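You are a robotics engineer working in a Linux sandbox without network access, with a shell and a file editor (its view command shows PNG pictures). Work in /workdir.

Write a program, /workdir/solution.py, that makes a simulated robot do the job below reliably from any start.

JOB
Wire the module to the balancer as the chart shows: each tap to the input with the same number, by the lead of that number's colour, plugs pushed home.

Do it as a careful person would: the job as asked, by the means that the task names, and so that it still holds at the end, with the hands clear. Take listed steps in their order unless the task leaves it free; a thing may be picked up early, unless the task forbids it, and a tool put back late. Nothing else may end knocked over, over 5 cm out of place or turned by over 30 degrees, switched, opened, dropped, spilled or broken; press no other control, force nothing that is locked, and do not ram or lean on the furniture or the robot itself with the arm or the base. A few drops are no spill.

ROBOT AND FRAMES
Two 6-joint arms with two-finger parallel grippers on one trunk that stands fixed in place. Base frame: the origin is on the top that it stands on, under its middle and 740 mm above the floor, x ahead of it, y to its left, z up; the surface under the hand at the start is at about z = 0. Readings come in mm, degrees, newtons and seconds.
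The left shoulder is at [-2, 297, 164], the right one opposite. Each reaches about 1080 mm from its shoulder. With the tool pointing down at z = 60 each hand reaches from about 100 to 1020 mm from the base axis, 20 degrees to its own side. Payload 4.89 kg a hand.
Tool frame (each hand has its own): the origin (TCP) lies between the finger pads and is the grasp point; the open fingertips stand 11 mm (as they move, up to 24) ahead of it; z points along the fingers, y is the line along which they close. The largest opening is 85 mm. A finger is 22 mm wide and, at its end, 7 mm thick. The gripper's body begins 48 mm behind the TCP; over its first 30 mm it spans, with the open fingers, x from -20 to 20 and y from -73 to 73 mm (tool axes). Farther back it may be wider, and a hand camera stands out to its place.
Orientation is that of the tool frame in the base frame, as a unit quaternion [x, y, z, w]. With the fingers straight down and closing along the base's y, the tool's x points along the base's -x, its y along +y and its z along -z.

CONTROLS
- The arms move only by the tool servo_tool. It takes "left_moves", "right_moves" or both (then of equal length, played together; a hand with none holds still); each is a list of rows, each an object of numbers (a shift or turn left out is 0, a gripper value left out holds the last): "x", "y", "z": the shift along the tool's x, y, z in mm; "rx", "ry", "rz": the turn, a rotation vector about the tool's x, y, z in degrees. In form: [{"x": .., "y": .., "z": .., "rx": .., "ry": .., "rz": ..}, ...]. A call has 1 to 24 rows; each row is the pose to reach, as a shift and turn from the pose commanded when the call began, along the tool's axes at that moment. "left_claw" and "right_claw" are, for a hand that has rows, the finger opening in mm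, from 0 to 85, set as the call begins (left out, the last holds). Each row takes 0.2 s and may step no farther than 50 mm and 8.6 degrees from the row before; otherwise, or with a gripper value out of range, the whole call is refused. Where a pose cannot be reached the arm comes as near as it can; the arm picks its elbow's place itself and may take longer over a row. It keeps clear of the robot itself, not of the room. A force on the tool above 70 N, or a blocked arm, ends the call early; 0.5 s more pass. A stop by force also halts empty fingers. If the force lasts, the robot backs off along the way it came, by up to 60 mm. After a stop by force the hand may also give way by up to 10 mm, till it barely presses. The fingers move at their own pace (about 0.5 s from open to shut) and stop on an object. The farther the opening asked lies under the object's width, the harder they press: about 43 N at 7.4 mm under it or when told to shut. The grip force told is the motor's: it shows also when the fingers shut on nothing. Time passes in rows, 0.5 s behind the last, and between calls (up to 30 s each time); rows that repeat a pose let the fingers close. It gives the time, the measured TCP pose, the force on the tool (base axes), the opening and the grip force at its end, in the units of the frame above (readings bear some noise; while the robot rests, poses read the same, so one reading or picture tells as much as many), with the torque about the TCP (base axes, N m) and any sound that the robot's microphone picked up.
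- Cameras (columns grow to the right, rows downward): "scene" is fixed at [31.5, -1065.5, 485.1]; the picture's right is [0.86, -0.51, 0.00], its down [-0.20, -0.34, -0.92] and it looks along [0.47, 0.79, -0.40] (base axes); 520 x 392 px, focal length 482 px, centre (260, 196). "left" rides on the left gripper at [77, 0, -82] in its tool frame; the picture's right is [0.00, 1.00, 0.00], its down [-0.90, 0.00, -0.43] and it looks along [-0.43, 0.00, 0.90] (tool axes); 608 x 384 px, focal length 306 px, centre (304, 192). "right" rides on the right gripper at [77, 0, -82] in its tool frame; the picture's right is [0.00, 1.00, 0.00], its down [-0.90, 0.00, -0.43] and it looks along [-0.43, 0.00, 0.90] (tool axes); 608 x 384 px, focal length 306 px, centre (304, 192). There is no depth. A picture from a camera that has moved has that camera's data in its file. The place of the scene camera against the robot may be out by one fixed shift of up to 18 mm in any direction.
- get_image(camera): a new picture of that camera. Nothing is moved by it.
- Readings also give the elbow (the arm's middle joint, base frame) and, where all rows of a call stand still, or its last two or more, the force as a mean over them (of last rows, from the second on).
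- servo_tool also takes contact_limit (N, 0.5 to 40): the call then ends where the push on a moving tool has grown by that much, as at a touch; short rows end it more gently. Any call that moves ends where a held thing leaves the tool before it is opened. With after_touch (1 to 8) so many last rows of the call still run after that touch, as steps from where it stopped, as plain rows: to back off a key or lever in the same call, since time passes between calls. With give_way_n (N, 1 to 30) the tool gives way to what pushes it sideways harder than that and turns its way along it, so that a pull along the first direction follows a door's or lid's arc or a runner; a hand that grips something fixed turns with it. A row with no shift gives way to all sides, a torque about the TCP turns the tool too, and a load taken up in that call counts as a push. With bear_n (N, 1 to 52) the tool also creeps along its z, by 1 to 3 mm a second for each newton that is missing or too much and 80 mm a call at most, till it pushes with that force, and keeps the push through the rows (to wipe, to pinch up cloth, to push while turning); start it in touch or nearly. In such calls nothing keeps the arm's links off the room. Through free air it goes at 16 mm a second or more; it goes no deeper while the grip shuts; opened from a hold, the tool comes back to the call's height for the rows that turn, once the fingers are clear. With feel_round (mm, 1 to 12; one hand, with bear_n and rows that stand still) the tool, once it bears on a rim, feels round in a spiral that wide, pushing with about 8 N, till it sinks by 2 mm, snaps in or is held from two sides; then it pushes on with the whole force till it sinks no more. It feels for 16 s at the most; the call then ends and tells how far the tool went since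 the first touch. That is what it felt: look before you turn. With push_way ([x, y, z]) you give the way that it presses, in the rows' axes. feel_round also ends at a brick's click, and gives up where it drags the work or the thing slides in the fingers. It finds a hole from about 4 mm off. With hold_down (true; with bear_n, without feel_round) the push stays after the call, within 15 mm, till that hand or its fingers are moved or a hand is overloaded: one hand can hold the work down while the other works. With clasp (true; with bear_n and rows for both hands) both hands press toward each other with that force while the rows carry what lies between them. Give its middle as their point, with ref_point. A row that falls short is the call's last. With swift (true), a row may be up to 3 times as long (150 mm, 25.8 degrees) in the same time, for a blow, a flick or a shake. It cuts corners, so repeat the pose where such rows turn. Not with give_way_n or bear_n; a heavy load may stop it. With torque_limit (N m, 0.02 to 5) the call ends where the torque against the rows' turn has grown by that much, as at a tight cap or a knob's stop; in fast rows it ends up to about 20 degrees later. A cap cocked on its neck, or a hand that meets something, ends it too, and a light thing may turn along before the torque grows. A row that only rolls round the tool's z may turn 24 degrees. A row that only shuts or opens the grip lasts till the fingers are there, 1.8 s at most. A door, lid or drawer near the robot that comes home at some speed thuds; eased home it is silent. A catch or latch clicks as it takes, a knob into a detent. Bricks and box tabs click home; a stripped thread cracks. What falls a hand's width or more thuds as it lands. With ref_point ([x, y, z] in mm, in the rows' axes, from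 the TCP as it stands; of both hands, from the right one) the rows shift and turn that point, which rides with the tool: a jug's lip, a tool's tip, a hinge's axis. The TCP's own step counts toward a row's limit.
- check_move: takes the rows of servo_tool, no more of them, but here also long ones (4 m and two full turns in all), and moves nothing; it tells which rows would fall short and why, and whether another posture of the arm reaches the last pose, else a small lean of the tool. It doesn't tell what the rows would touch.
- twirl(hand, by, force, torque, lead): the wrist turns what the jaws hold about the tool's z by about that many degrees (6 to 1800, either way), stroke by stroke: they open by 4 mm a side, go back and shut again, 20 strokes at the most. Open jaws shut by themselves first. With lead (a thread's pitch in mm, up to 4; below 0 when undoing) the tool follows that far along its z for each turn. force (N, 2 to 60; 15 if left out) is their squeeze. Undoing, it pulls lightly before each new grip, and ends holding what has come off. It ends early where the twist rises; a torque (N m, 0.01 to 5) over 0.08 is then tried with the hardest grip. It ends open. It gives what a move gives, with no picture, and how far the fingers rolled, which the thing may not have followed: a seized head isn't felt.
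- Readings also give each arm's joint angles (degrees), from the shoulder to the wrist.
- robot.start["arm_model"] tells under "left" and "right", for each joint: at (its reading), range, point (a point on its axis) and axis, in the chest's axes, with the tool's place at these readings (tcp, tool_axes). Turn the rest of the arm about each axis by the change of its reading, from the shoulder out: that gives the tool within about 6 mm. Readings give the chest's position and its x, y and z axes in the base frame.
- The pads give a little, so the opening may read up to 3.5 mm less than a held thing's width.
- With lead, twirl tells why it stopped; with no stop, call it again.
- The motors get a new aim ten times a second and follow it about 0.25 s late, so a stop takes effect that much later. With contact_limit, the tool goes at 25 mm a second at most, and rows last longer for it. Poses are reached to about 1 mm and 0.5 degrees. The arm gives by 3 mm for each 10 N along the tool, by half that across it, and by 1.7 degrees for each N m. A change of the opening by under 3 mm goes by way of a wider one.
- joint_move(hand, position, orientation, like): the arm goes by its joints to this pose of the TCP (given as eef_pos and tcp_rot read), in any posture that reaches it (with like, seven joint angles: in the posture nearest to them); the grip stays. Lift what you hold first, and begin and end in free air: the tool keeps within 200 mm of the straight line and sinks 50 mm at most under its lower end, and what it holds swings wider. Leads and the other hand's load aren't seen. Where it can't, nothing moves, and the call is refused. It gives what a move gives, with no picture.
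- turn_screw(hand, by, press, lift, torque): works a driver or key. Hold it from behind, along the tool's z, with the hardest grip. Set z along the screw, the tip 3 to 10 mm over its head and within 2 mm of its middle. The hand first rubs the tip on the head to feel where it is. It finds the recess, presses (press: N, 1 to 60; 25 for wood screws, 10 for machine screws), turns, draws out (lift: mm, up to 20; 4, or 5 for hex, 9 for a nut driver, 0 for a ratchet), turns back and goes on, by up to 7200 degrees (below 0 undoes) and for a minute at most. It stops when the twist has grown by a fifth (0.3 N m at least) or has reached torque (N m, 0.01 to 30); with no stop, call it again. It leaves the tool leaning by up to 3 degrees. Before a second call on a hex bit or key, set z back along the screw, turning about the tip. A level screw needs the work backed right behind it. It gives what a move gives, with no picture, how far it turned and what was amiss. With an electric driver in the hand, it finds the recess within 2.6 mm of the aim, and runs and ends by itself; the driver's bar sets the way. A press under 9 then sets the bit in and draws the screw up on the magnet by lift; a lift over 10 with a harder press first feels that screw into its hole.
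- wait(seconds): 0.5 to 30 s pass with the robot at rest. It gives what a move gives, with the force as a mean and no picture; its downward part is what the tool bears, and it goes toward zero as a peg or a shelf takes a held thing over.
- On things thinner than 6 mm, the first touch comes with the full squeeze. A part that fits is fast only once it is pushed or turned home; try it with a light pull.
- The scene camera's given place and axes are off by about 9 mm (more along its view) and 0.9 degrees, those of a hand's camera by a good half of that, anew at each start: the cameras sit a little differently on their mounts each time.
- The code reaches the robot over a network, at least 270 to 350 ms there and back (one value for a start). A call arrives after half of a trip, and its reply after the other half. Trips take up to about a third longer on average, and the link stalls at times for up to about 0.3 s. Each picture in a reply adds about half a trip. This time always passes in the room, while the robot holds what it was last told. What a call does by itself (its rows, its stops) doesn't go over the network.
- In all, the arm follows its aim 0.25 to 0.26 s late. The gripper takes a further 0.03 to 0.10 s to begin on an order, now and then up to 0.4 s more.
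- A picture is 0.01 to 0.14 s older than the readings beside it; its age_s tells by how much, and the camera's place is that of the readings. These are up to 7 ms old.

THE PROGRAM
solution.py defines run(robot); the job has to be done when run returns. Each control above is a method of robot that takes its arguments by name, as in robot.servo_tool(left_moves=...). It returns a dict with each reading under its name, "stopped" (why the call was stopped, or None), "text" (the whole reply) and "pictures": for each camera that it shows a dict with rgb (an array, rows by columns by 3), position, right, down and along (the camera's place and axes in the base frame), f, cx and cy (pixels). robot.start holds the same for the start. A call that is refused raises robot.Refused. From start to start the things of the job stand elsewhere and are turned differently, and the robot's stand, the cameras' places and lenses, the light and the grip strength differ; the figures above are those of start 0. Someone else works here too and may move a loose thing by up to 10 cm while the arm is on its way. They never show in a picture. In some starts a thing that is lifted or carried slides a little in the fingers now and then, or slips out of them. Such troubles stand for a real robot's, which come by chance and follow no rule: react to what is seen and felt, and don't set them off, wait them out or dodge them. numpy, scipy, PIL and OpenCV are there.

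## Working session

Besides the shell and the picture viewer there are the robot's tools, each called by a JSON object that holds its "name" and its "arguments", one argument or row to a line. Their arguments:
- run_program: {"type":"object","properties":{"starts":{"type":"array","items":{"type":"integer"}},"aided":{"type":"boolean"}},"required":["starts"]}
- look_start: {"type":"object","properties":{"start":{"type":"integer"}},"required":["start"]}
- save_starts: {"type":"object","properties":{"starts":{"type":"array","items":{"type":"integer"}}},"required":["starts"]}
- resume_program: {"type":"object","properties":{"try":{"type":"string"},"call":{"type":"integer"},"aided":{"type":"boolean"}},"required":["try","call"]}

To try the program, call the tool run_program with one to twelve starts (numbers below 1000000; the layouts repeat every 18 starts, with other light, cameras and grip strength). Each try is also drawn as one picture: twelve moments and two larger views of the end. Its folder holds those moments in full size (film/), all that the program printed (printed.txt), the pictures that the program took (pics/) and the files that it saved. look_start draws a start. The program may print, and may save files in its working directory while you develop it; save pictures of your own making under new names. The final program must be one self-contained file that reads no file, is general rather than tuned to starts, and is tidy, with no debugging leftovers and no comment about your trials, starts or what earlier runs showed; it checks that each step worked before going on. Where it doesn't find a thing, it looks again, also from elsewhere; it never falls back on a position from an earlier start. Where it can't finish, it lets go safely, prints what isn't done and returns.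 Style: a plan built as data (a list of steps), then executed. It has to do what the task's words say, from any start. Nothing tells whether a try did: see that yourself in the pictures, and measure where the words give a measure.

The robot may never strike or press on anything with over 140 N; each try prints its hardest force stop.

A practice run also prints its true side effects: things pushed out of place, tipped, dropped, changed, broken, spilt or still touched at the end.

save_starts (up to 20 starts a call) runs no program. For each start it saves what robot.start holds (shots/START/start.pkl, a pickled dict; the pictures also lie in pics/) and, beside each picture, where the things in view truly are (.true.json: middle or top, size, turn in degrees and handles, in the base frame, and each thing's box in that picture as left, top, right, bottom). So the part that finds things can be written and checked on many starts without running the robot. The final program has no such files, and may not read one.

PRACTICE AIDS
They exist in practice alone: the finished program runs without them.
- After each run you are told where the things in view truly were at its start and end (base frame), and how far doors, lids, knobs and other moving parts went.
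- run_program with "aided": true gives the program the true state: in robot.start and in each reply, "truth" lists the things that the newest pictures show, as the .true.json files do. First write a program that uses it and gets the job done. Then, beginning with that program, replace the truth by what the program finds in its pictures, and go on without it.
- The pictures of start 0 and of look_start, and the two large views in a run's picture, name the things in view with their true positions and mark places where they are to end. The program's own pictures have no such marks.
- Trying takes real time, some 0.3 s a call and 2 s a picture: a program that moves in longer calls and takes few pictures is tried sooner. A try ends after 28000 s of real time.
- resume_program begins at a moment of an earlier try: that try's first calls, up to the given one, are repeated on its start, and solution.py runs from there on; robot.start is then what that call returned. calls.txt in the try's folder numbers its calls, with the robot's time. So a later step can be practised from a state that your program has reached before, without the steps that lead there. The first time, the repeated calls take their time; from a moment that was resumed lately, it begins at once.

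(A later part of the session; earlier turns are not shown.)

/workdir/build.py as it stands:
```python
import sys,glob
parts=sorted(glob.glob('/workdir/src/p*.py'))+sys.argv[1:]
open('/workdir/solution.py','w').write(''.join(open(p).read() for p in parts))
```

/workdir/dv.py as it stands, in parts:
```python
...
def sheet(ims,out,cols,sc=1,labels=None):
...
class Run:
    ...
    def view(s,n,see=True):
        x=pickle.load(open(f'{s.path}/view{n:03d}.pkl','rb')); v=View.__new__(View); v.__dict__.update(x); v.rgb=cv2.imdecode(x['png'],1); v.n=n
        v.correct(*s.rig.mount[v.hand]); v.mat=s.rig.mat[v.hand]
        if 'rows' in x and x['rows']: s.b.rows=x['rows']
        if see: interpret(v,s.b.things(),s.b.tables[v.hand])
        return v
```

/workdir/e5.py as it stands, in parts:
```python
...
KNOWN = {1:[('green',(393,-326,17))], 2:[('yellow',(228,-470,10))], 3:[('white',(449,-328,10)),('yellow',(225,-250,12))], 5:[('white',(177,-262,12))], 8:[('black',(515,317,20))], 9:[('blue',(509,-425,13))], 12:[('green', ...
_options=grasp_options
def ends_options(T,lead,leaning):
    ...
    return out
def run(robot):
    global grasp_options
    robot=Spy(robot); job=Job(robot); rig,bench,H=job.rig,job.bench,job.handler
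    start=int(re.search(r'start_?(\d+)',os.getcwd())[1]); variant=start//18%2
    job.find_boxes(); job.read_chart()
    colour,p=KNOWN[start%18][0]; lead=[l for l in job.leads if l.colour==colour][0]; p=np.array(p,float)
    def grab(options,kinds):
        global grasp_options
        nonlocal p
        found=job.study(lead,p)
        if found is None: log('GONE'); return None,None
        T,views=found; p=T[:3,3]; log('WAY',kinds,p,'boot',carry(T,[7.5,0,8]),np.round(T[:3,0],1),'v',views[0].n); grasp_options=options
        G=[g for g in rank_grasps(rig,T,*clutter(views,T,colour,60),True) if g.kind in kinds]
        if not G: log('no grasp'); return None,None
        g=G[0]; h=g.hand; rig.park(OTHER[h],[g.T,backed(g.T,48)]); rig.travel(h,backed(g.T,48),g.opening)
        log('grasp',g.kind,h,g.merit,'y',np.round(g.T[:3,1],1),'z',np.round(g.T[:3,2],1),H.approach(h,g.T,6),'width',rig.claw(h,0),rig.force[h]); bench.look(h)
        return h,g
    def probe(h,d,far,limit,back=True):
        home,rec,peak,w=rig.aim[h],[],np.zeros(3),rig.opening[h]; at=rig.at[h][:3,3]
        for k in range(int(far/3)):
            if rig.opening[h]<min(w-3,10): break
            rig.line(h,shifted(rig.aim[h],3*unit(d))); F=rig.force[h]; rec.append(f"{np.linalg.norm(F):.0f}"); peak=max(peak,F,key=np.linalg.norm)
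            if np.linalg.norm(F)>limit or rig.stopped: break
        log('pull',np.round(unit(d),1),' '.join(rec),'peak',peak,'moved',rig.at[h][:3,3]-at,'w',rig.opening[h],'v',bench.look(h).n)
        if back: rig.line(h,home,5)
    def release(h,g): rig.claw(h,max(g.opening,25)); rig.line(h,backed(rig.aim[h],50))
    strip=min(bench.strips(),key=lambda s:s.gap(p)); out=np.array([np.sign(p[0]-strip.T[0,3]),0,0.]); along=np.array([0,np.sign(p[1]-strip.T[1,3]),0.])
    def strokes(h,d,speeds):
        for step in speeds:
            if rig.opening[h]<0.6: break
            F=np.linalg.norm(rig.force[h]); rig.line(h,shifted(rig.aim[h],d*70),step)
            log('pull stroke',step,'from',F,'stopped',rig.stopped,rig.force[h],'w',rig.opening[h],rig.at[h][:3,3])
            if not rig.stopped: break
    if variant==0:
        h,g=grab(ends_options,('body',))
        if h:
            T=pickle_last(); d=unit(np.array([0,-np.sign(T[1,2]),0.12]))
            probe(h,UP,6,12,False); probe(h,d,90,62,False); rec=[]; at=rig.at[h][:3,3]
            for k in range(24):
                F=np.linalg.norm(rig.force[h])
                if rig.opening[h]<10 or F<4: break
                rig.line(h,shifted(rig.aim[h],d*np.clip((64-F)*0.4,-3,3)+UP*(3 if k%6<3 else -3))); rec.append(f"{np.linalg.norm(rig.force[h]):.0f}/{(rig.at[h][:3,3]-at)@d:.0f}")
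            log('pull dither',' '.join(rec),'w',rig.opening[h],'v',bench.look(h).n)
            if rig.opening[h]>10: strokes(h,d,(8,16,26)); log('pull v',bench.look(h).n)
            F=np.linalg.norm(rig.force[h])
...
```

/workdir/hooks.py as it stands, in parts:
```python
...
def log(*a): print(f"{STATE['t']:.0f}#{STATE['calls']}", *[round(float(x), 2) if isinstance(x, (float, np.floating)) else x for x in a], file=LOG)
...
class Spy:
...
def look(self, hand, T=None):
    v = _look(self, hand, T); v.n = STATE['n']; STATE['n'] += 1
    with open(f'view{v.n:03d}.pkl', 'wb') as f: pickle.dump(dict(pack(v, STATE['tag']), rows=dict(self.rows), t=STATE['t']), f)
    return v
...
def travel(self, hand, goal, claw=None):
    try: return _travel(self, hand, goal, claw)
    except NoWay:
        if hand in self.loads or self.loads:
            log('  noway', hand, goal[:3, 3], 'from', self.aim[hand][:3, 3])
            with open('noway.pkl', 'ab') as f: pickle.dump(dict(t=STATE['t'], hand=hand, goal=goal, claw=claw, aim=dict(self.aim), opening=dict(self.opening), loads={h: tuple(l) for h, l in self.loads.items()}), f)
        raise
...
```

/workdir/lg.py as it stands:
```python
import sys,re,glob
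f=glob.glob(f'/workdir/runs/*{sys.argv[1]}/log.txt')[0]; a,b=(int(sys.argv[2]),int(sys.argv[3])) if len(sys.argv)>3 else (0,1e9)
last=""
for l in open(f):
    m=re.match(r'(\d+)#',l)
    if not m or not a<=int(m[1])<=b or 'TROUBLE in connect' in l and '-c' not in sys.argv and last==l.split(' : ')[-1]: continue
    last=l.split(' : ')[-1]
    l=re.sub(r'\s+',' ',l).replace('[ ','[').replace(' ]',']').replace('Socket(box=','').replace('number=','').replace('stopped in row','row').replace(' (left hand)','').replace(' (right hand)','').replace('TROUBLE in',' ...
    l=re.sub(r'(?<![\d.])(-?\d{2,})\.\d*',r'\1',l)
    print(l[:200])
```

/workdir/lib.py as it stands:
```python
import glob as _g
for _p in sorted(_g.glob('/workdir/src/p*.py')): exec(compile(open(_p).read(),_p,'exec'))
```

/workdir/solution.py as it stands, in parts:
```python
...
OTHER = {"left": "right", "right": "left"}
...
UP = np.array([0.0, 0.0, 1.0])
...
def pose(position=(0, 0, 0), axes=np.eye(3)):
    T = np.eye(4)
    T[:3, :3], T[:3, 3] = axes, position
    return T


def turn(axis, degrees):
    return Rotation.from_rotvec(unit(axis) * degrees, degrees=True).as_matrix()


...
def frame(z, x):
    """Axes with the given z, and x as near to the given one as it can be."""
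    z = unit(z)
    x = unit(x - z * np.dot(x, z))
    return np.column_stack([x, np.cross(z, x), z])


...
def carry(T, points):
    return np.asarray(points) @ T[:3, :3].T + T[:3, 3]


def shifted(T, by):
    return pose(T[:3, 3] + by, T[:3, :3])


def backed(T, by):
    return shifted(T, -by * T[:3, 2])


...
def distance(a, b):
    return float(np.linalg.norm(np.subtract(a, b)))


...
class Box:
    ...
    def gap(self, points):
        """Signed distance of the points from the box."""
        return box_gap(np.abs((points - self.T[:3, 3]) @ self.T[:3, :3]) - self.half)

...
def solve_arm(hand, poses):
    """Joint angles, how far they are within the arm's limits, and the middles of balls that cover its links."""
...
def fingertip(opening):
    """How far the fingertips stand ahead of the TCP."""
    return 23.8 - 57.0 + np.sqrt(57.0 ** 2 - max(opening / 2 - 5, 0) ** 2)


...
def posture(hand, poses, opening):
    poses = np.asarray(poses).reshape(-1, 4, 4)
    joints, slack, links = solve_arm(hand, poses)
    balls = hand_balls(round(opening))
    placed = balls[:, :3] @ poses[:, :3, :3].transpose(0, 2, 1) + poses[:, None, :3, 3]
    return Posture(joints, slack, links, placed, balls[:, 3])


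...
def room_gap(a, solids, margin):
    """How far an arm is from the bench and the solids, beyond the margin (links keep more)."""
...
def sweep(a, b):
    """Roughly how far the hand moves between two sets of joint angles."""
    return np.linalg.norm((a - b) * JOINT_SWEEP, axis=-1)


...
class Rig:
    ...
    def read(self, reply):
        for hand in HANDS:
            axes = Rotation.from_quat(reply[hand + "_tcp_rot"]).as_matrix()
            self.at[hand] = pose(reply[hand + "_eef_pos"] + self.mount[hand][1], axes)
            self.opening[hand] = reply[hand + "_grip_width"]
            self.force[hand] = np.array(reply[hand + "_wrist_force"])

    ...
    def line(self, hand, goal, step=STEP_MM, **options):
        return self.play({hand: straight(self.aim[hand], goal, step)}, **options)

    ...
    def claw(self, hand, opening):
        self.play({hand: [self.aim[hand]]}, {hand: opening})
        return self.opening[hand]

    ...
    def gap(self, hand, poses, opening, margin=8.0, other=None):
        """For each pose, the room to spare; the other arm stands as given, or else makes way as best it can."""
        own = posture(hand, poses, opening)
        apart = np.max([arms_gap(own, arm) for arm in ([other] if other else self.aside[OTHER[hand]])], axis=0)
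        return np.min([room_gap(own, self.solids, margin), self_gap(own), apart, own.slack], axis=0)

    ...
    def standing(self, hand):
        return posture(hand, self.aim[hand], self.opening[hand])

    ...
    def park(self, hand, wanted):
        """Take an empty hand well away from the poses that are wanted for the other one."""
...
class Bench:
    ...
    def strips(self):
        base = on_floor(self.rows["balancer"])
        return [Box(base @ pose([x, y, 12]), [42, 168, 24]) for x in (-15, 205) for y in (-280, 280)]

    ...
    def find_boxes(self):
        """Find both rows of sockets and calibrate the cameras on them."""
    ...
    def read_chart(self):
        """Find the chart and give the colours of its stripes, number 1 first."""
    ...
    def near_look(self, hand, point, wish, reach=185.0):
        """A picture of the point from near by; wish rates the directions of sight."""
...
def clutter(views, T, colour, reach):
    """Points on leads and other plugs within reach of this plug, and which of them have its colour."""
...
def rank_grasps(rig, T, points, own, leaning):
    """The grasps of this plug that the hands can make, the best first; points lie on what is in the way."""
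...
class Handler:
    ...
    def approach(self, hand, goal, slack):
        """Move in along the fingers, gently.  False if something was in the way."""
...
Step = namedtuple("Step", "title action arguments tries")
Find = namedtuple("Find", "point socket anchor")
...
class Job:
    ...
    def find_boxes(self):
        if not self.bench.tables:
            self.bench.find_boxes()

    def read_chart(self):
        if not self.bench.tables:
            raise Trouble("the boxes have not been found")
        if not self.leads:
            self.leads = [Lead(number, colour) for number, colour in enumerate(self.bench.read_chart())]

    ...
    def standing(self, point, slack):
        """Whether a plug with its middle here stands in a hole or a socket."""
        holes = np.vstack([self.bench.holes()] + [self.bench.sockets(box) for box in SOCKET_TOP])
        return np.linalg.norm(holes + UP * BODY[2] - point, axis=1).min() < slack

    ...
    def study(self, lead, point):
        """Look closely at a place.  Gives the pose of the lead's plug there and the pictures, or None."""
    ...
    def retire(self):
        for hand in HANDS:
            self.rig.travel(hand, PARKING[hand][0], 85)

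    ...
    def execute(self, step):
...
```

View /workdir/v/a.png

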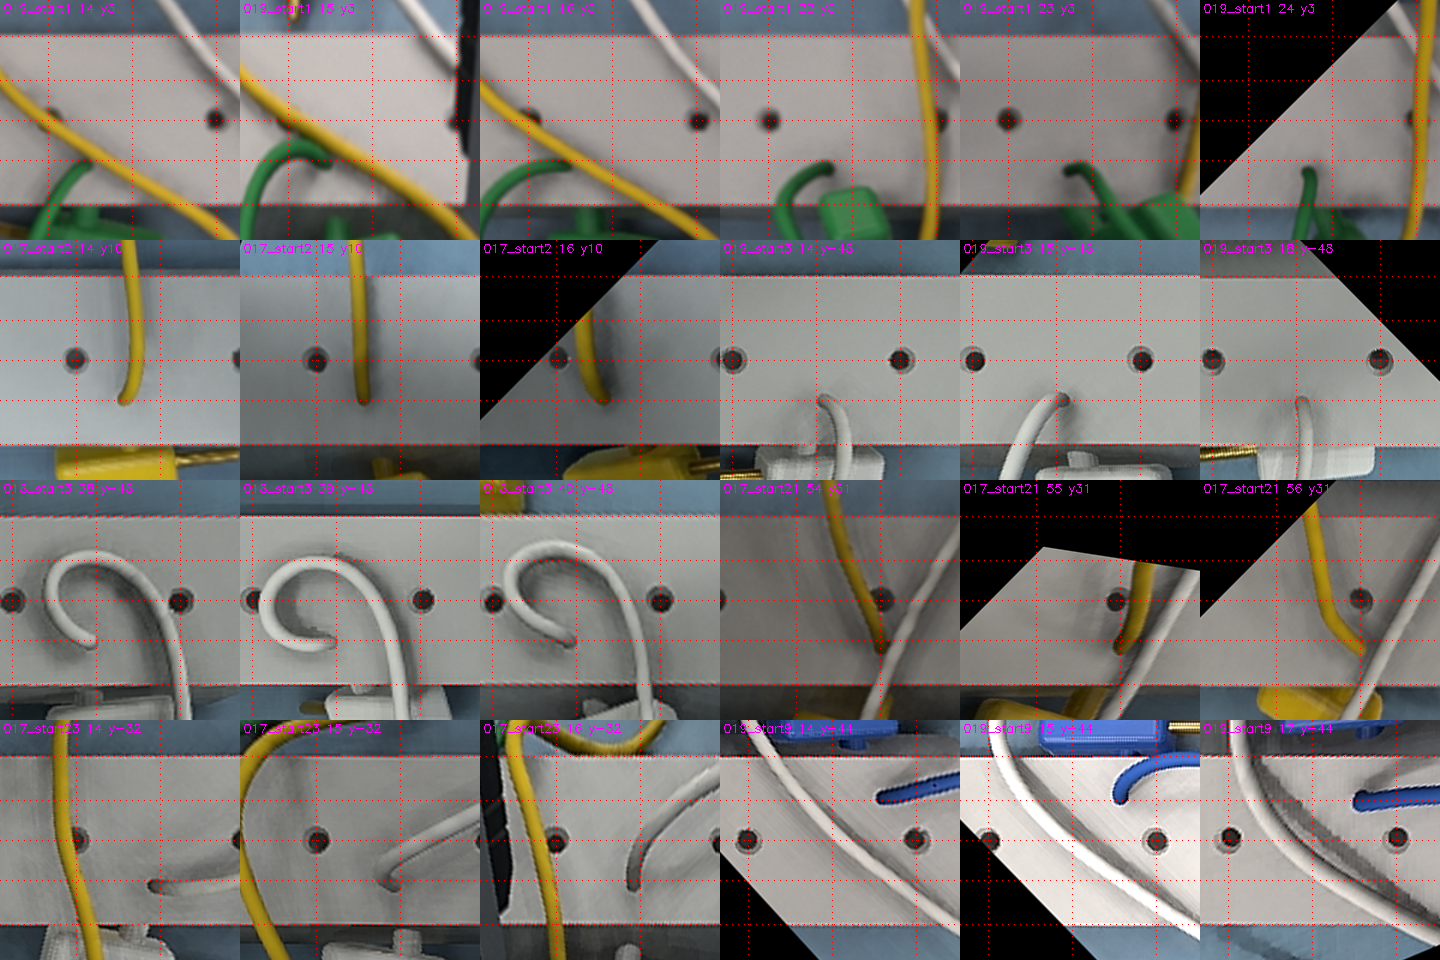

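```bash
cd /workdir
python3 - <<'E'
s=open('e5.py').read()
head=s[:s.index("def run(robot):")]
body='''def run(robot):
    global grasp_options
    robot=Spy(robot); job=Job(robot); rig,bench,H=job.rig,job.bench,job.handler
    start=int(re.search(r'start_?(\\d+)',os.getcwd())[1]); variant=start//18%3
    job.find_boxes(); job.read_chart(); grasp_options=ends_options
    for colour,p in KNOWN[start%18]:
      try:
        lead=[l for l in job.leads if l.colour==colour][0]; p=np.array(p,float)
        T,views=job.study(lead,p); p=T[:3,3]
        G=rank_grasps(rig,T,*clutter(views,T,colour,60),True)
        if not G: log('no grasp'); continue
        g=G[0]; h=g.hand; rig.park(OTHER[h],[g.T,backed(g.T,48)]); rig.travel(h,backed(g.T,48),g.opening)
        log('grasp',g.kind,h,g.merit,'y',np.round(g.T[:3,1],1),'z',np.round(g.T[:3,2],1),H.approach(h,g.T,6),'width',rig.claw(h,0),rig.force[h]); bench.look(h)
        along=np.array([0,np.sign(T[1,2]),0.]); w=rig.opening[h]; tip=[0,0,fingertip(w)-6]; home=carry(rig.aim[h],tip); axes0=rig.aim[h][:3,:3]
        most=(0,30,48)[variant]; tilt=0; free=False
        for e in (5,20,35,50,65,80,50,20,50,80):
            d=along*np.cos(np.radians(e))+UP*np.sin(np.radians(e)); rec=[]
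            for k in range(12):
                F=-rig.force[h]; z=rig.aim[h][:3,2]
                want=d*min(63,33/max(abs(d@z),0.1)); step=(want-F)/1.6
                if np.linalg.norm(want-F)<5 and k>2: break
                step*=min(1,7/np.linalg.norm(step)); c=carry(rig.aim[h],tip)+step
                for t in (tilt+8,tilt+4,tilt,tilt-4,tilt-8):
                    t=np.clip(t,0,min(most,e+10)); axes=turn(np.cross(along,UP),t)@axes0; goal=pose(c-axes@tip,axes)
                    if room_gap(posture(h,goal,w),[],0)[0]>0 and rig.gap(h,goal,w,-8,rig.standing(OTHER[h]))[0]>0: break
                tilt=t; rig.line(h,goal); F=-rig.force[h]; m=carry(rig.at[h],tip)-home
                rec.append(f"{F@along:.0f},{F[2]:.0f}@{m@along:.0f},{m[2]:.0f}")
                if rig.opening[h]<w-3 or rig.opening[h]<8 or np.linalg.norm(F)<6 and np.linalg.norm(m)>40: free=True; break
            log('pull',e,'tilt',int(tilt),'w',rig.opening[h],'Fx',int(F[0]),' '.join(rec),'v',bench.look(h).n)
            if free: break
        if np.linalg.norm(F)>8: rig.line(h,shifted(rig.aim[h],-0.7*F),8)
        log('END','free' if free else 'held',rig.opening[h],rig.force[h])
        rig.claw(h,max(rig.opening[h]+9,25)); rig.line(h,shifted(rig.aim[h],UP*60),10,contact_limit=10); bench.look(h)
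        f=job.study(lead,p); log('AFTER',f and f[0][:3,3])
      except Trouble as t: log('TROUBLE',t)
    job.retire()
'''
open('e6.py','w').write(head+body)
E
python3 build.py hooks.py e6.py && python3 -c "import ast;ast.parse(open('solution.py').read())" && echo 020 > cur
```

```text
(no output)
```

{"name": "run_program", "arguments": {
  "starts": [1,19,37,3,21,39,9,27,45,5,23,41]
}}

```text
start 1: the simulator could not run this start; take another

start 19: the program ran to its end; ended at 94 s after 60 calls; force stops 0; side effects: none; picture: runs/020_start19/film.png
truly, at the start (base frame, mm): black lead middle [288.0, 301.0, 16.0]; black plug middle [430.0, 251.0, 31.0], turned 90.0 degrees; brown lead middle [287.0, 331.0, 15.0]; brown plug middle [430.0, 293.0, 31.0], turned 90.0 degrees; red lead middle [269.0, 188.0, 10.0]; red plug middle [356.0, 199.0, 7.0], turned 41.0 degrees; orange lead middle [298.0, 238.0, 12.0]; orange plug middle [430.0, 209.0, 31.0], turned 90.0 degrees; yellow lead middle [377.0, -319.0, 19.0]; yellow plug middle [501.0, -306.0, 7.0], turned 117.0 degrees; yellow plug middle [210.0, -309.0, 31.0], turned 90.0 degrees; green lead middle [318.0, -304.0, 11.0]; green plug middle [397.0, -316.0, 12.0], turned -63.0 degrees; green plug middle [293.0, -188.0, 7.0], turned 81.0 degrees; blue lead middle [335.0, -439.0, 7.0]; blue plug middle [477.0, -441.0, 11.0], turned 114.0 degrees
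truly, at the end (base frame, mm): black lead middle [288.0, 301.0, 16.0]; black plug middle [430.0, 251.0, 31.0], turned 90.0 degrees; black plug middle [164.0, 235.0, 7.0], turned 8.0 degrees; brown lead middle [287.0, 331.0, 15.0]; brown plug middle [430.0, 293.0, 31.0], turned 90.0 degrees; brown plug middle [150.0, 283.0, 8.0], turned 55.0 degrees; red lead middle [269.0, 188.0, 10.0]; red plug middle [356.0, 199.0, 7.0], turned 41.0 degrees; red plug middle [151.0, 150.0, 7.0], turned -149.0 degrees; orange lead middle [298.0, 238.0, 12.0]; orange plug middle [430.0, 209.0, 31.0], turned 90.0 degrees; orange plug middle [185.0, 183.0, 31.0], turned 57.0 degrees; yellow lead middle [377.0, -320.0, 20.0]; yellow plug middle [501.0, -307.0, 7.0], turned 142.0 degrees; yellow plug middle [210.0, -309.0, 31.0], turned 91.0 degrees; green lead middle [321.0, -306.0, 16.0]

start 37: the program ran to its end; ended at 94 s after 60 calls; force stops 0; side effects: none; picture: runs/020_start37/film.png
truly, at the start (base frame, mm): black lead middle [288.0, 301.0, 16.0]; black plug middle [430.0, 251.0, 31.0], turned 90.0 degrees; black plug middle [164.0, 235.0, 7.0], turned 8.0 degrees; brown lead middle [287.0, 331.0, 15.0]; brown plug middle [430.0, 293.0, 31.0], turned 90.0 degrees; brown plug middle [150.0, 283.0, 8.0], turned 55.0 degrees; red lead middle [269.0, 188.0, 10.0]; red plug middle [356.0, 199.0, 7.0], turned 41.0 degrees; red plug middle [151.0, 150.0, 7.0], turned -149.0 degrees; orange lead middle [298.0, 238.0, 12.0]; orange plug middle [430.0, 209.0, 31.0], turned 90.0 degrees; orange plug middle [185.0, 183.0, 31.0], turned 57.0 degrees; yellow lead middle [377.0, -319.0, 19.0]; yellow plug middle [501.0, -306.0, 7.0], turned 117.0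 degrees; yellow plug middle [210.0, -309.0, 31.0], turned 90.0 degrees; green lead middle [318.0, -304.0, 11.0]
truly, at the end (base frame, mm): black lead middle [288.0, 301.0, 16.0]; black plug middle [430.0, 251.0, 31.0], turned 90.0 degrees; brown lead middle [287.0, 331.0, 15.0]; brown plug middle [430.0, 293.0, 31.0], turned 90.0 degrees; red lead middle [269.0, 188.0, 10.0]; red plug middle [356.0, 199.0, 7.0], turned 41.0 degrees; orange lead middle [298.0, 238.0, 12.0]; orange plug middle [430.0, 209.0, 31.0], turned 90.0 degrees; yellow lead middle [378.0, -320.0, 19.0]; yellow plug middle [502.0, -306.0, 7.0], turned 125.0 degrees; yellow plug middle [210.0, -309.0, 31.0], turned 88.0 degrees; green lead middle [324.0, -304.0, 12.0]; green plug middle [394.0, -322.0, 18.0], turned -84.0 degrees; green plug middle [293.0, -189.0, 7.0], turned 82.0 degrees; blue lead middle [335.0, -439.0, 7.0]; blue plug middle [477.0, -441.0, 11.0], turned 114.0 degrees

start 3: the simulator could not run this start; take another

start 21: the simulator could not run this start; take another

start 39: the simulator could not run this start; take another

start 9: the program ran to its end; ended at 92 s after 61 calls; force stops 0; side effects: none; picture: runs/020_start9/film.png
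truly, at the start (base frame, mm): black lead middle [336.0, 245.0, 16.0]; black plug middle [480.0, 201.0, 31.0], turned 90.0 degrees; black plug middle [191.0, 181.0, 8.0], turned 30.0 degrees; brown lead middle [247.0, 227.0, 16.0]; brown plug middle [363.0, 125.0, 10.0], turned 128.0 degrees; brown plug middle [116.0, 279.0, 7.0], turned -80.0 degrees; red lead middle [359.0, 116.0, 24.0]; red plug middle [523.0, 122.0, 8.0], turned 126.0 degrees; orange lead middle [370.0, 218.0, 12.0]; orange plug middle [480.0, 159.0, 31.0], turned 90.0 degrees; orange plug middle [260.0, 159.0, 31.0], turned 90.0 degrees; yellow lead middle [370.0, -418.0, 12.0]; yellow plug middle [480.0, -359.0, 31.0], turned 90.0 degrees; yellow plug middle [260.0, -359.0, 31.0], turned 90.0 degrees; green lead middle [416.0, -284.0, 18.0]; green plug middle [568.0, -338.0, 7.0], turned 108.0 degrees
truly, at the end (base frame, mm): black lead middle [336.0, 245.0, 16.0]; black plug middle [480.0, 201.0, 31.0], turned 90.0 degrees; black plug middle [191.0, 181.0, 8.0], turned 30.0 degrees; brown lead middle [247.0, 227.0, 16.0]; brown plug middle [363.0, 125.0, 10.0], turned 128.0 degrees; red lead middle [359.0, 116.0, 24.0]; red plug middle [523.0, 122.0, 8.0], turned 126.0 degrees; orange lead middle [370.0, 218.0, 12.0]; orange plug middle [480.0, 159.0, 31.0], turned 90.0 degrees; orange plug middle [260.0, 159.0, 31.0], turned 90.0 degrees; yellow lead middle [370.0, -418.0, 12.0]; yellow plug middle [480.0, -359.0, 31.0], turned 90.0 degrees; yellow plug middle [260.0, -359.0, 31.0], turned 90.0 degrees; green lead middle [416.0, -284.0, 18.0]; green plug middle [568.0, -338.0, 7.0], turned 108.0 degrees; green plug middle [316.0, -262.0, 7.0], turned -39.0 degrees

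start 27: the simulator could not run this start; take another

start 45: the simulator could not run this start; take another

start 5: the simulator could not run this start; take another

start 23: the simulator could not run this start; take another

start 41: the simulator could not run this start; take another
```

```bash
cd /workdir; ls -d runs/020*; for s in runs/020*; do echo == $s; ls $s | wc -l; tail -3 $s/log.txt 2>/dev/null | cut -c1-200; cat $s/printed.txt 2>/dev/null | tail -3; done; df -h /workdir /tmp | tail -2; free -m
```

```text
runs/020_start1
runs/020_start19
runs/020_start21
runs/020_start23
runs/020_start27
runs/020_start3
runs/020_start37
runs/020_start39
runs/020_start41
runs/020_start45
runs/020_start5
runs/020_start9
== runs/020_start1
29
78#49 study [ 395.3 -323.5   15.4]
90#56   fit green [20, 21, 22] [ 393.6 -324.3   29.5] q 0.79 lead 0.04 pin z -0.89 boot z -0.18
90#56 AFTER [ 393.6 -324.3   29.5]
== runs/020_start19
32
76#50 study [ 394.5 -324.1   15.4]
87#57   fit green [20, 21, 22] [ 393.8 -324.4   10.6] q 0.89 lead 0.04 pin z 0.24 boot z 0.37
87#57 AFTER [ 393.8 -324.4   10.6]
== runs/020_start21
36
107#64 AFTER [ 449.1 -326.7   11.7]
107#64 study [ 225. -250.   12.]
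124#71   fit yellow [27, 28, 29] [ 225.8 -249.8   11.2] q 0.54 lead 0.02 pin z 0.27 boot z 0.26
== runs/020_start23
28
92#54 pull 5 tilt 15 w 2.3 Fx 19 12,-6@4,1 24,-6@8,2 0,5@19,-2 v 19
94#55 END free 2.3 [-2.5  0.6  0.6]
98#58 study [ 177.  -262.6   10.7]
== runs/020_start27
30
74#51 study [ 510.5 -425.8   11.9]
84#58   fit blue [20, 21, 22] [ 509.1 -427.7   13.5] q 0.67 lead 0.0 pin z 0.53 boot z -0.84
90#60   fit blue [20, 21, 22, 23] [ 508.3 -427.3   13.8] q 0.81 lead 0.0 pin z 0.51 boot z 0.16
== runs/020_start3
41
123#74   fit yellow [27, 28, 29, 30] [ 225.7 -249.3   11.2] q 0.61 lead 0.02 pin z 0.27 boot z 0.21
128#76   fit yellow [27, 28, 29, 30, 31] [ 225.6 -249.2   11.2] q 0.6 lead 0.01 pin z 0.27 boot z 0.24
128#76 no grasp
== runs/020_start37
33
84#56   fit green [20, 21, 22] [ 397.5 -315.3   23.6] q 0.79 lead 0.01 pin z -0.72 boot z -0.68
88#58   fit green [20, 21, 22, 23] [ 397.7 -315.1   24.1] q 0.83 lead 0.04 pin z -0.68 boot z -0.21
88#58 AFTER [ 397.7 -315.1   24.1]
== runs/020_start39
31
88#58   fit white [20, 21, 22] [ 447.1 -323.3   21.7] q 0.67 lead 0.04 pin z 0.54 boot z -0.2
88#58 AFTER [ 447.1 -323.3   21.7]
88#58 study [ 225. -250.   12.]
== runs/020_start41
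28
71#48 pull 5 tilt 15 w 19.8 Fx 0 11,-5@6,0 23,-8@9,2 30,-8@13,4 22,-0@23,4 v 18
73#49 END free 19.2 [-2.1 -9.3 -5.5]
79#52 study [ 178.3 -261.8   10.8]
== runs/020_start45
31
91#61   fit blue [20, 21, 22, 23] [ 508.8 -428.3   17. ] q 0.91 lead 0.01 pin z -0.33 boot z 0.34
94#63   fit blue [20, 21, 22, 23, 24] [ 508.6 -428.1   16.6] q 0.92 lead 0.02 pin z -0.31 boot z -0.87
94#63 AFTER [ 508.6 -428.1   16.6]
== runs/020_start5
33
114#65 study [ 177.6 -263.    11.2]
149#80   fit white [23, 24, 25] [ 175.9 -261.1   11.4] q 0.81 lead 0.05 pin z -0.18 boot z 0.31
149#80 AFTER [ 175.9 -261.1   11.4]
== runs/020_start9
33
81#57   fit blue [20, 21, 22] [ 509.1 -428.1   16.3] q 0.85 lead 0.01 pin z 0.68 boot z -0.03
85#59   fit blue [20, 21, 22, 23] [ 509.  -428.1   16.4] q 0.85 lead 0.05 pin z 0.68 boot z -0.05
85#59 AFTER [ 509.  -428.1   16.4]
/dev/vda        252G  5.4G   76G   7% /
/dev/vda        252G  5.4G   76G   7% /
               total        used        free      shared  buff/cache   available
Mem:            3991         371        3614          13         249        3619
Swap:              0           0           0
```

```bash
cd /workdir && for s in 1 19 37 3 21 39 9 27 45 5 23 41; do echo == $s $(stat -c %y runs/020_start$s/log.txt | cut -c12-19); python3 lg.py 020_start$s | grep -E 'grasp|pull|END| \. ' | cut -c1-170; done; python3 - <<'E'
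from dv import *
ims=[];lab=[]
for s,ns in ((1,(17,18)),(19,(17,18)),(3,(19,20)),(21,(19,20)),(9,(17,18)),(27,(17,18))):
    r=Run(f'020_start{s}')
    for n in ns:
        v=r.view(n,False); ims.append(v.rgb[130:,150:460]); lab.append(f'{s} {n}')
sheet(ims,'v/a.png',4,1.1,lab)
E
```

```text
== 1 21:54:08
64#40 grasp body right -12 y [0.2 1. 0.] z [0. 0. -1.] True width 32 [-4.5 -6.2 21] 
70#45 pull 5 tilt 0 w 27 Fx 5 26,-19@1,1 38,-12@2,2 40,-8@7,5 v 18 
72#46 END free 26 [10 9.2 -5.5] 
== 19 21:49:33
64#41 grasp body right -13 y [0.2 1. 0.] z [0. 0. -1.] True width 35 [-7.2 -5.8 0.7] 
70#46 . r [378 -306 33] F [0.2, 0.9, -0.1] w 12 row 1: the held thing left the tool 
70#47 pull 5 tilt 15 w 12 Fx 0 15,-1@2,-1 28,-3@4,1 36,0@9,2 -1,0@12,7 v 18 
70#47 END free 12 [0.2 0.9 -0.1] 
== 37 21:49:32
63#42 grasp body right -14 y [0.2 1. 0.] z [0. 0. -1.] True width 34 [-9. -12 15] 
66#45 . r [386 -308 30] F [-3.0, -3.2, 0.2] w 15 row 1: the held thing left the tool 
66#46 pull 5 tilt 15 w 15 Fx 3 21,-6@-0,5 3,-0@11,5 v 18 
66#46 END free 15 [-3. -3.2 0.2] 
== 3 21:50:14
75#45 grasp body right -9.91 y [0.1 -1. -0.] z [-0. 0. -1.] True width 50 [-0.8 -1.6 0.1] 
80#49 . r [435 -315 28] F [-2.7, -14, 0.9] w 35 row 1: the held thing left the tool 
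80#50 pull 5 tilt 0 w 35 Fx 2 14,-0@5,-1 23,2@9,-1 14,-1@3,0 v 20 
82#51 END free 33 [0.9 -2. -0.6] 
128#76 no grasp 
== 21 21:53:59
77#44 grasp body right -9.26 y [0. -1. -0.1] z [-0. 0.1 -1.] True width 50 [-0.1 -0.5 1.1] 
81#48 . r [435 -319 28] F [-8.5, -22, -1.0] w 34 row 1: the held thing left the tool 
81#49 pull 5 tilt 12 w 34 Fx 8 11,-2@3,1 22,-4@8,2 23,1@4,3 v 20 
83#50 END free 33 [3.6 0.5 1.6] 
== 39 21:50:46
64#41 grasp body right -9.57 y [0.1 -1. -0.1] z [-0. 0.1 -1.] True width 50 [-0.1 0.2 0.] 
70#46 . r [437 -315 28] F [1.0, -12, -2.8] w 34 heard: thud row 1: the force on the tool passed its limit at 70 N (the readings are from after the stop) 
70#47 pull 5 tilt 15 w 34 Fx -1 11,-4@4,1 22,-1@7,2 32,-1@11,4 12,3@9,4 v 18 
72#48 END free 34 [-3.5 8. 7.4] 
== 9 21:50:16
61#40 grasp body right -12 y [-0. 1. 0.1] z [-0. 0.1 -1.] True width 49 [0.7 3.3 1.6] 
66#45 . r [528 -446 31] F [17, 26, 4.2] w 25 row 1: the held thing left the tool 
66#46 pull 5 tilt 0 w 25 Fx -17 12,-0@5,1 21,2@10,1 32,-0@13,1 26,-4@11,7 v 18 
68#47 . r [534 -435 31] F [0.6, -0.1, 1.2] w 0.0 row 3: the held thing left the tool 
68#47 END free 0.0 [0.6 -0.1 1.2] 
== 27 21:53:55
60#41 grasp body right -14 y [-0. 1. 0.1] z [-0. 0.1 -1.] True width 49 [-0.5 -0.2 0.6] 
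66#46 . r [522 -440 29] F [6.7, 25, 0.9] w 35 row 1: the held thing left the tool 
66#47 pull 5 tilt 15 w 35 Fx -6 10,-0@4,1 18,-1@8,2 28,2@11,2 25,-1@8,4 v 18 
68#48 END free 32 [-6.6 2.1 0.4] 
== 45 21:53:54
62#41 grasp body right -9.85 y [-0. 1. 0.1] z [-0. 0.1 -1.] True width 50 [0.5 -2.1 0.8] 
68#47 . r [523 -442 30] F [7.6, 27, 0.2] w 35 row 1: the held thing left the tool 
68#48 pull 5 tilt 15 w 35 Fx -7 9,-4@2,1 21,-9@6,4 27,-4@11,5 36,1@14,5 27,-0@10,7 v 18 
72#49 END free 32 [-5. 1. 0.5] 
== 5 21:53:44
98#52 grasp body left -10 y [-0.2 -1. 0.1] z [0.2 -0.1 -1.] True width 49 [0.9 0.2 0.4] 
106#59 . l [164 -288 25] F [-3.3, 53, -2.3] w 49 left hand out of reach, approached as far as the arm can: row 1 (row 1: the arm would meet the robots body; short by 6.0 
107#60 . l [162 -290 29] F [-3.3, 17, 3.1] w 31 left hand out of reach, approached as far as the arm can: row 1 (row 1: the arm would meet the robots body; short by 6.0 m
107#61 pull 5 tilt 0 w 31 Fx 3 12,-0@3,0 23,-2@7,-0 36,-3@10,0 43,1@14,0 48,4@18,0 54,2@19,0 18,-3@21,4 v 21 
109#62 END free 31 [0.9 7.9 -1.6] 
== 23 21:51:17
88#49 grasp body left -14 y [-0.2 -1. -0.] z [0. 0. -1.] True width 50 [-0.5 1. 0.5] 
92#53 . l [158 -284 25] F [-19, 0.0, -4.8] w 2.3 row 1: the held thing left the tool 
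92#54 pull 5 tilt 15 w 2.3 Fx 19 12,-6@4,1 24,-6@8,2 0,5@19,-2 v 19 
94#55 END free 2.3 [-2.5 0.6 0.6] 
== 41 21:50:13
66#42 grasp body left -13 y [-0.2 -1. -0.] z [0. 0. -1.] True width 49 [-4. -1.3 -0.1] 
71#48 pull 5 tilt 15 w 19 Fx 0 11,-5@6,0 23,-8@9,2 30,-8@13,4 22,-0@23,4 v 18 
73#49 END free 19 [-2.1 -9.3 -5.5] 
```

View /workdir/v/a.png

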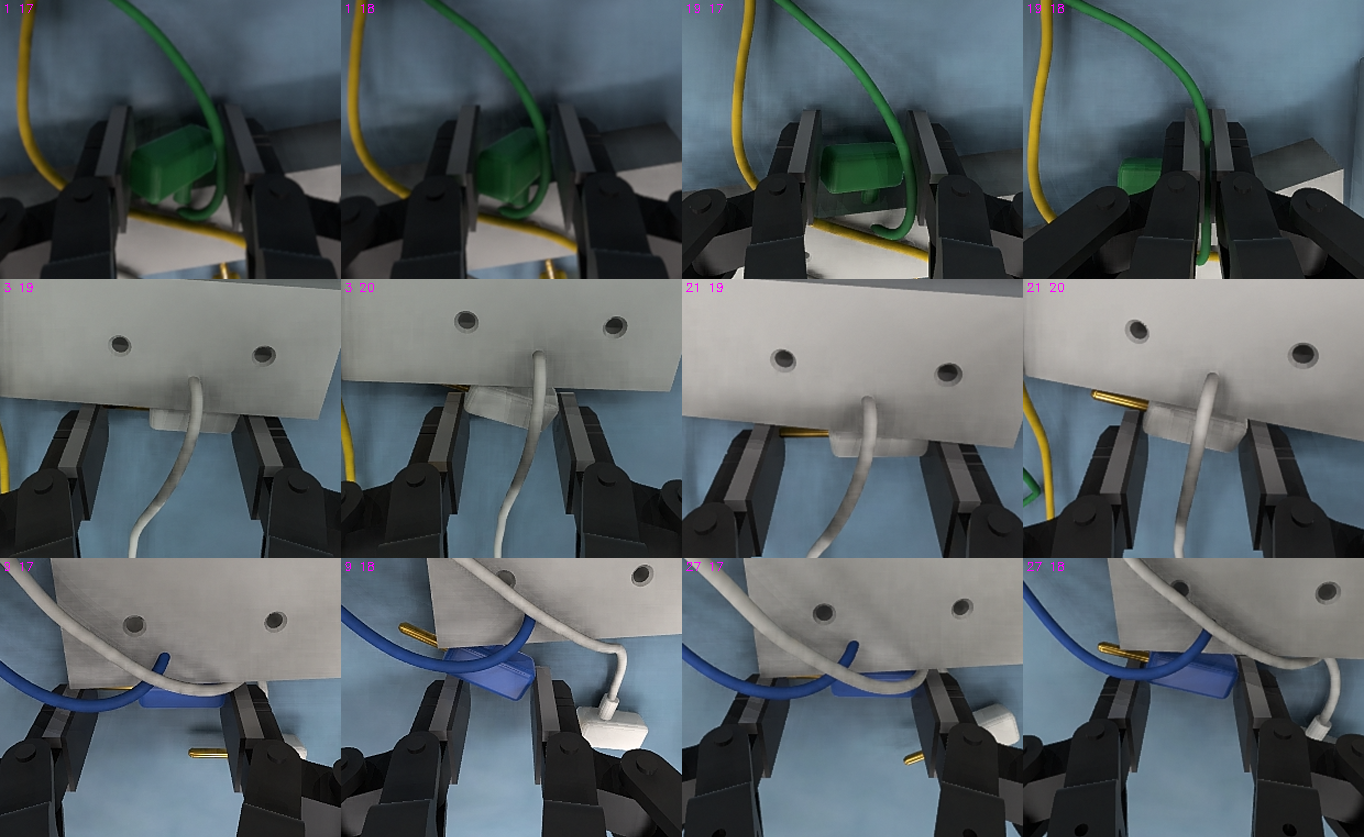

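```bash
cd /workdir
python3 - <<'E'
s=open('e5.py').read()
head=s[:s.index("_options=grasp_options")]
body='''class Done(Exception): pass
def run(robot):
    robot=Spy(robot); job=Job(robot); rig,bench,H=job.rig,job.bench,job.handler
    start=int(re.search(r'start_?(\\d+)',os.getcwd())[1]); variant=start//18%2
    job.find_boxes(); job.read_chart()
    colour,p=KNOWN[start%18][0]; lead=[l for l in job.leads if l.colour==colour][0]; p=np.array(p,float)
    strip=min(bench.strips(),key=lambda s:s.gap(p)); E=np.array([strip.T[0,3]+11*np.sign(p[0]-strip.T[0,3]),p[1],24.])
    def pull(socket):
        h=H.hand; A=carry(H.grip,[20,0,8]); options=[]
        def at(axes,phi,r):
            R=turn([1,0,0],phi); return pose(E+R@(UP*r-axes@A),R@axes)
        for yaw,slope,s in itertools.product(range(0,360,20),(90,78,66),(-1,1)):
            z=turn(UP,yaw)@turn([0,1,0],-slope)@-UP; axes=frame(z,s*np.cross(UP,z))
            P=[at(axes,0,r) for r in (280,350,420,480)]+[at(axes,phi,r) for phi in (-40,-20,20,40) for r in (350,440)]*variant
            g=rig.gap(h,P,13).min()
            if g>0: options.append((0.002*sweep(solve_arm(h,P[0])[0][0],solve_arm(h,rig.aim[h])[0][0])+0.2*(90-slope)-0.05*min(g,60),axes,P))
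        log('pull options',len(options))
        for _,axes,P in sorted(options,key=lambda o:o[0])[:6]:
            try: rig.park(OTHER[h],P); rig.travel(h,P[0]); break
            except Trouble as t: log('TROUBLE',t)
        else: raise Done
        rig.line(h,at(axes,0,450),10,contact_limit=8)
        radius=lambda:distance(carry(rig.aim[h],A),E); force=lambda:np.linalg.norm(rig.force[h])
        log('pull taut',radius(),rig.force[h],'z',np.round(axes[:,2],1),'v',bench.look(h).n); r0=radius()
        try: eye=bench.near_look(OTHER[h],E,lambda ways:60*np.abs(ways[:,0]),200.0); log('eye',eye.n)
        except Trouble as t: eye=None
        def look(): return bench.look(OTHER[h]).n if eye else None
        def free():
            if rig.opening[h]<9: log('pull LOST',rig.opening[h],look()); return True
            if force()<6 and radius()>r0+12: log('pull FREE',rig.force[h],radius(),look()); return True
        def tense(phi,want,n):
            rec=[]
            for k in range(n):
                rig.line(h,at(axes,phi,radius()+np.clip((want-force())*0.8,-10,10))); rec.append(f'{force():.0f}@{radius():.0f}')
                if abs(force()-want)<3 or free(): break
            return ' '.join(rec)
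        log('pull up',tense(0,63,14),'w',rig.opening[h],look())
        if variant and not free():
            for goal in (40,-40,40,-40,0):
                phi=np.degrees(np.arctan2(-(carry(rig.aim[h],A)-E)[1],(carry(rig.aim[h],A)-E)[2])); rec=[]
                for f in np.linspace(phi,goal,int(abs(goal-phi)/10)+2)[1:]:
                    rec.append(tense(f,62,1))
                    if free(): break
                log('pull swing',goal,' '.join(rec),'w',rig.opening[h],look())
                if free(): break
        for step in (8,16,24,32,40):
            if free(): break
            F=force(); rig.line(h,at(axes,0,radius()+3*step+20),step+0.5); log('pull stroke',step,'from',F,rig.force[h],'w',rig.opening[h],radius(),look())
        free()
        if force()>6: rig.line(h,at(axes,0,r0-20),10)
        rig.park(OTHER[h],[at(axes,0,100)]); raise Done
    H.insert=pull; H.tow=lambda *a:None
    _cand=job.candidates
    job.candidates=lambda l,v:[Find(f.point,f.socket,E) for f in _cand(l,v) if distance(f.point,p)>35]
    job.call_for_tow=lambda *a:None
    _choose=job.choose
    def choose(l,T,v,f):
        g,d=_choose(l,T,v,Find(f.point,f.socket,None)); return g,d
    job.choose=choose
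    try: job.execute(Step('wire lead x',Job.wire,(job.leads.index(lead)+1,),4))
    except Done: pass
'''
open('e7.py','w').write(head+body)
E
python3 build.py hooks.py e7.py && python3 -c "import ast;ast.parse(open('solution.py').read())" && echo 021 > cur
```

```text
(no output)
```

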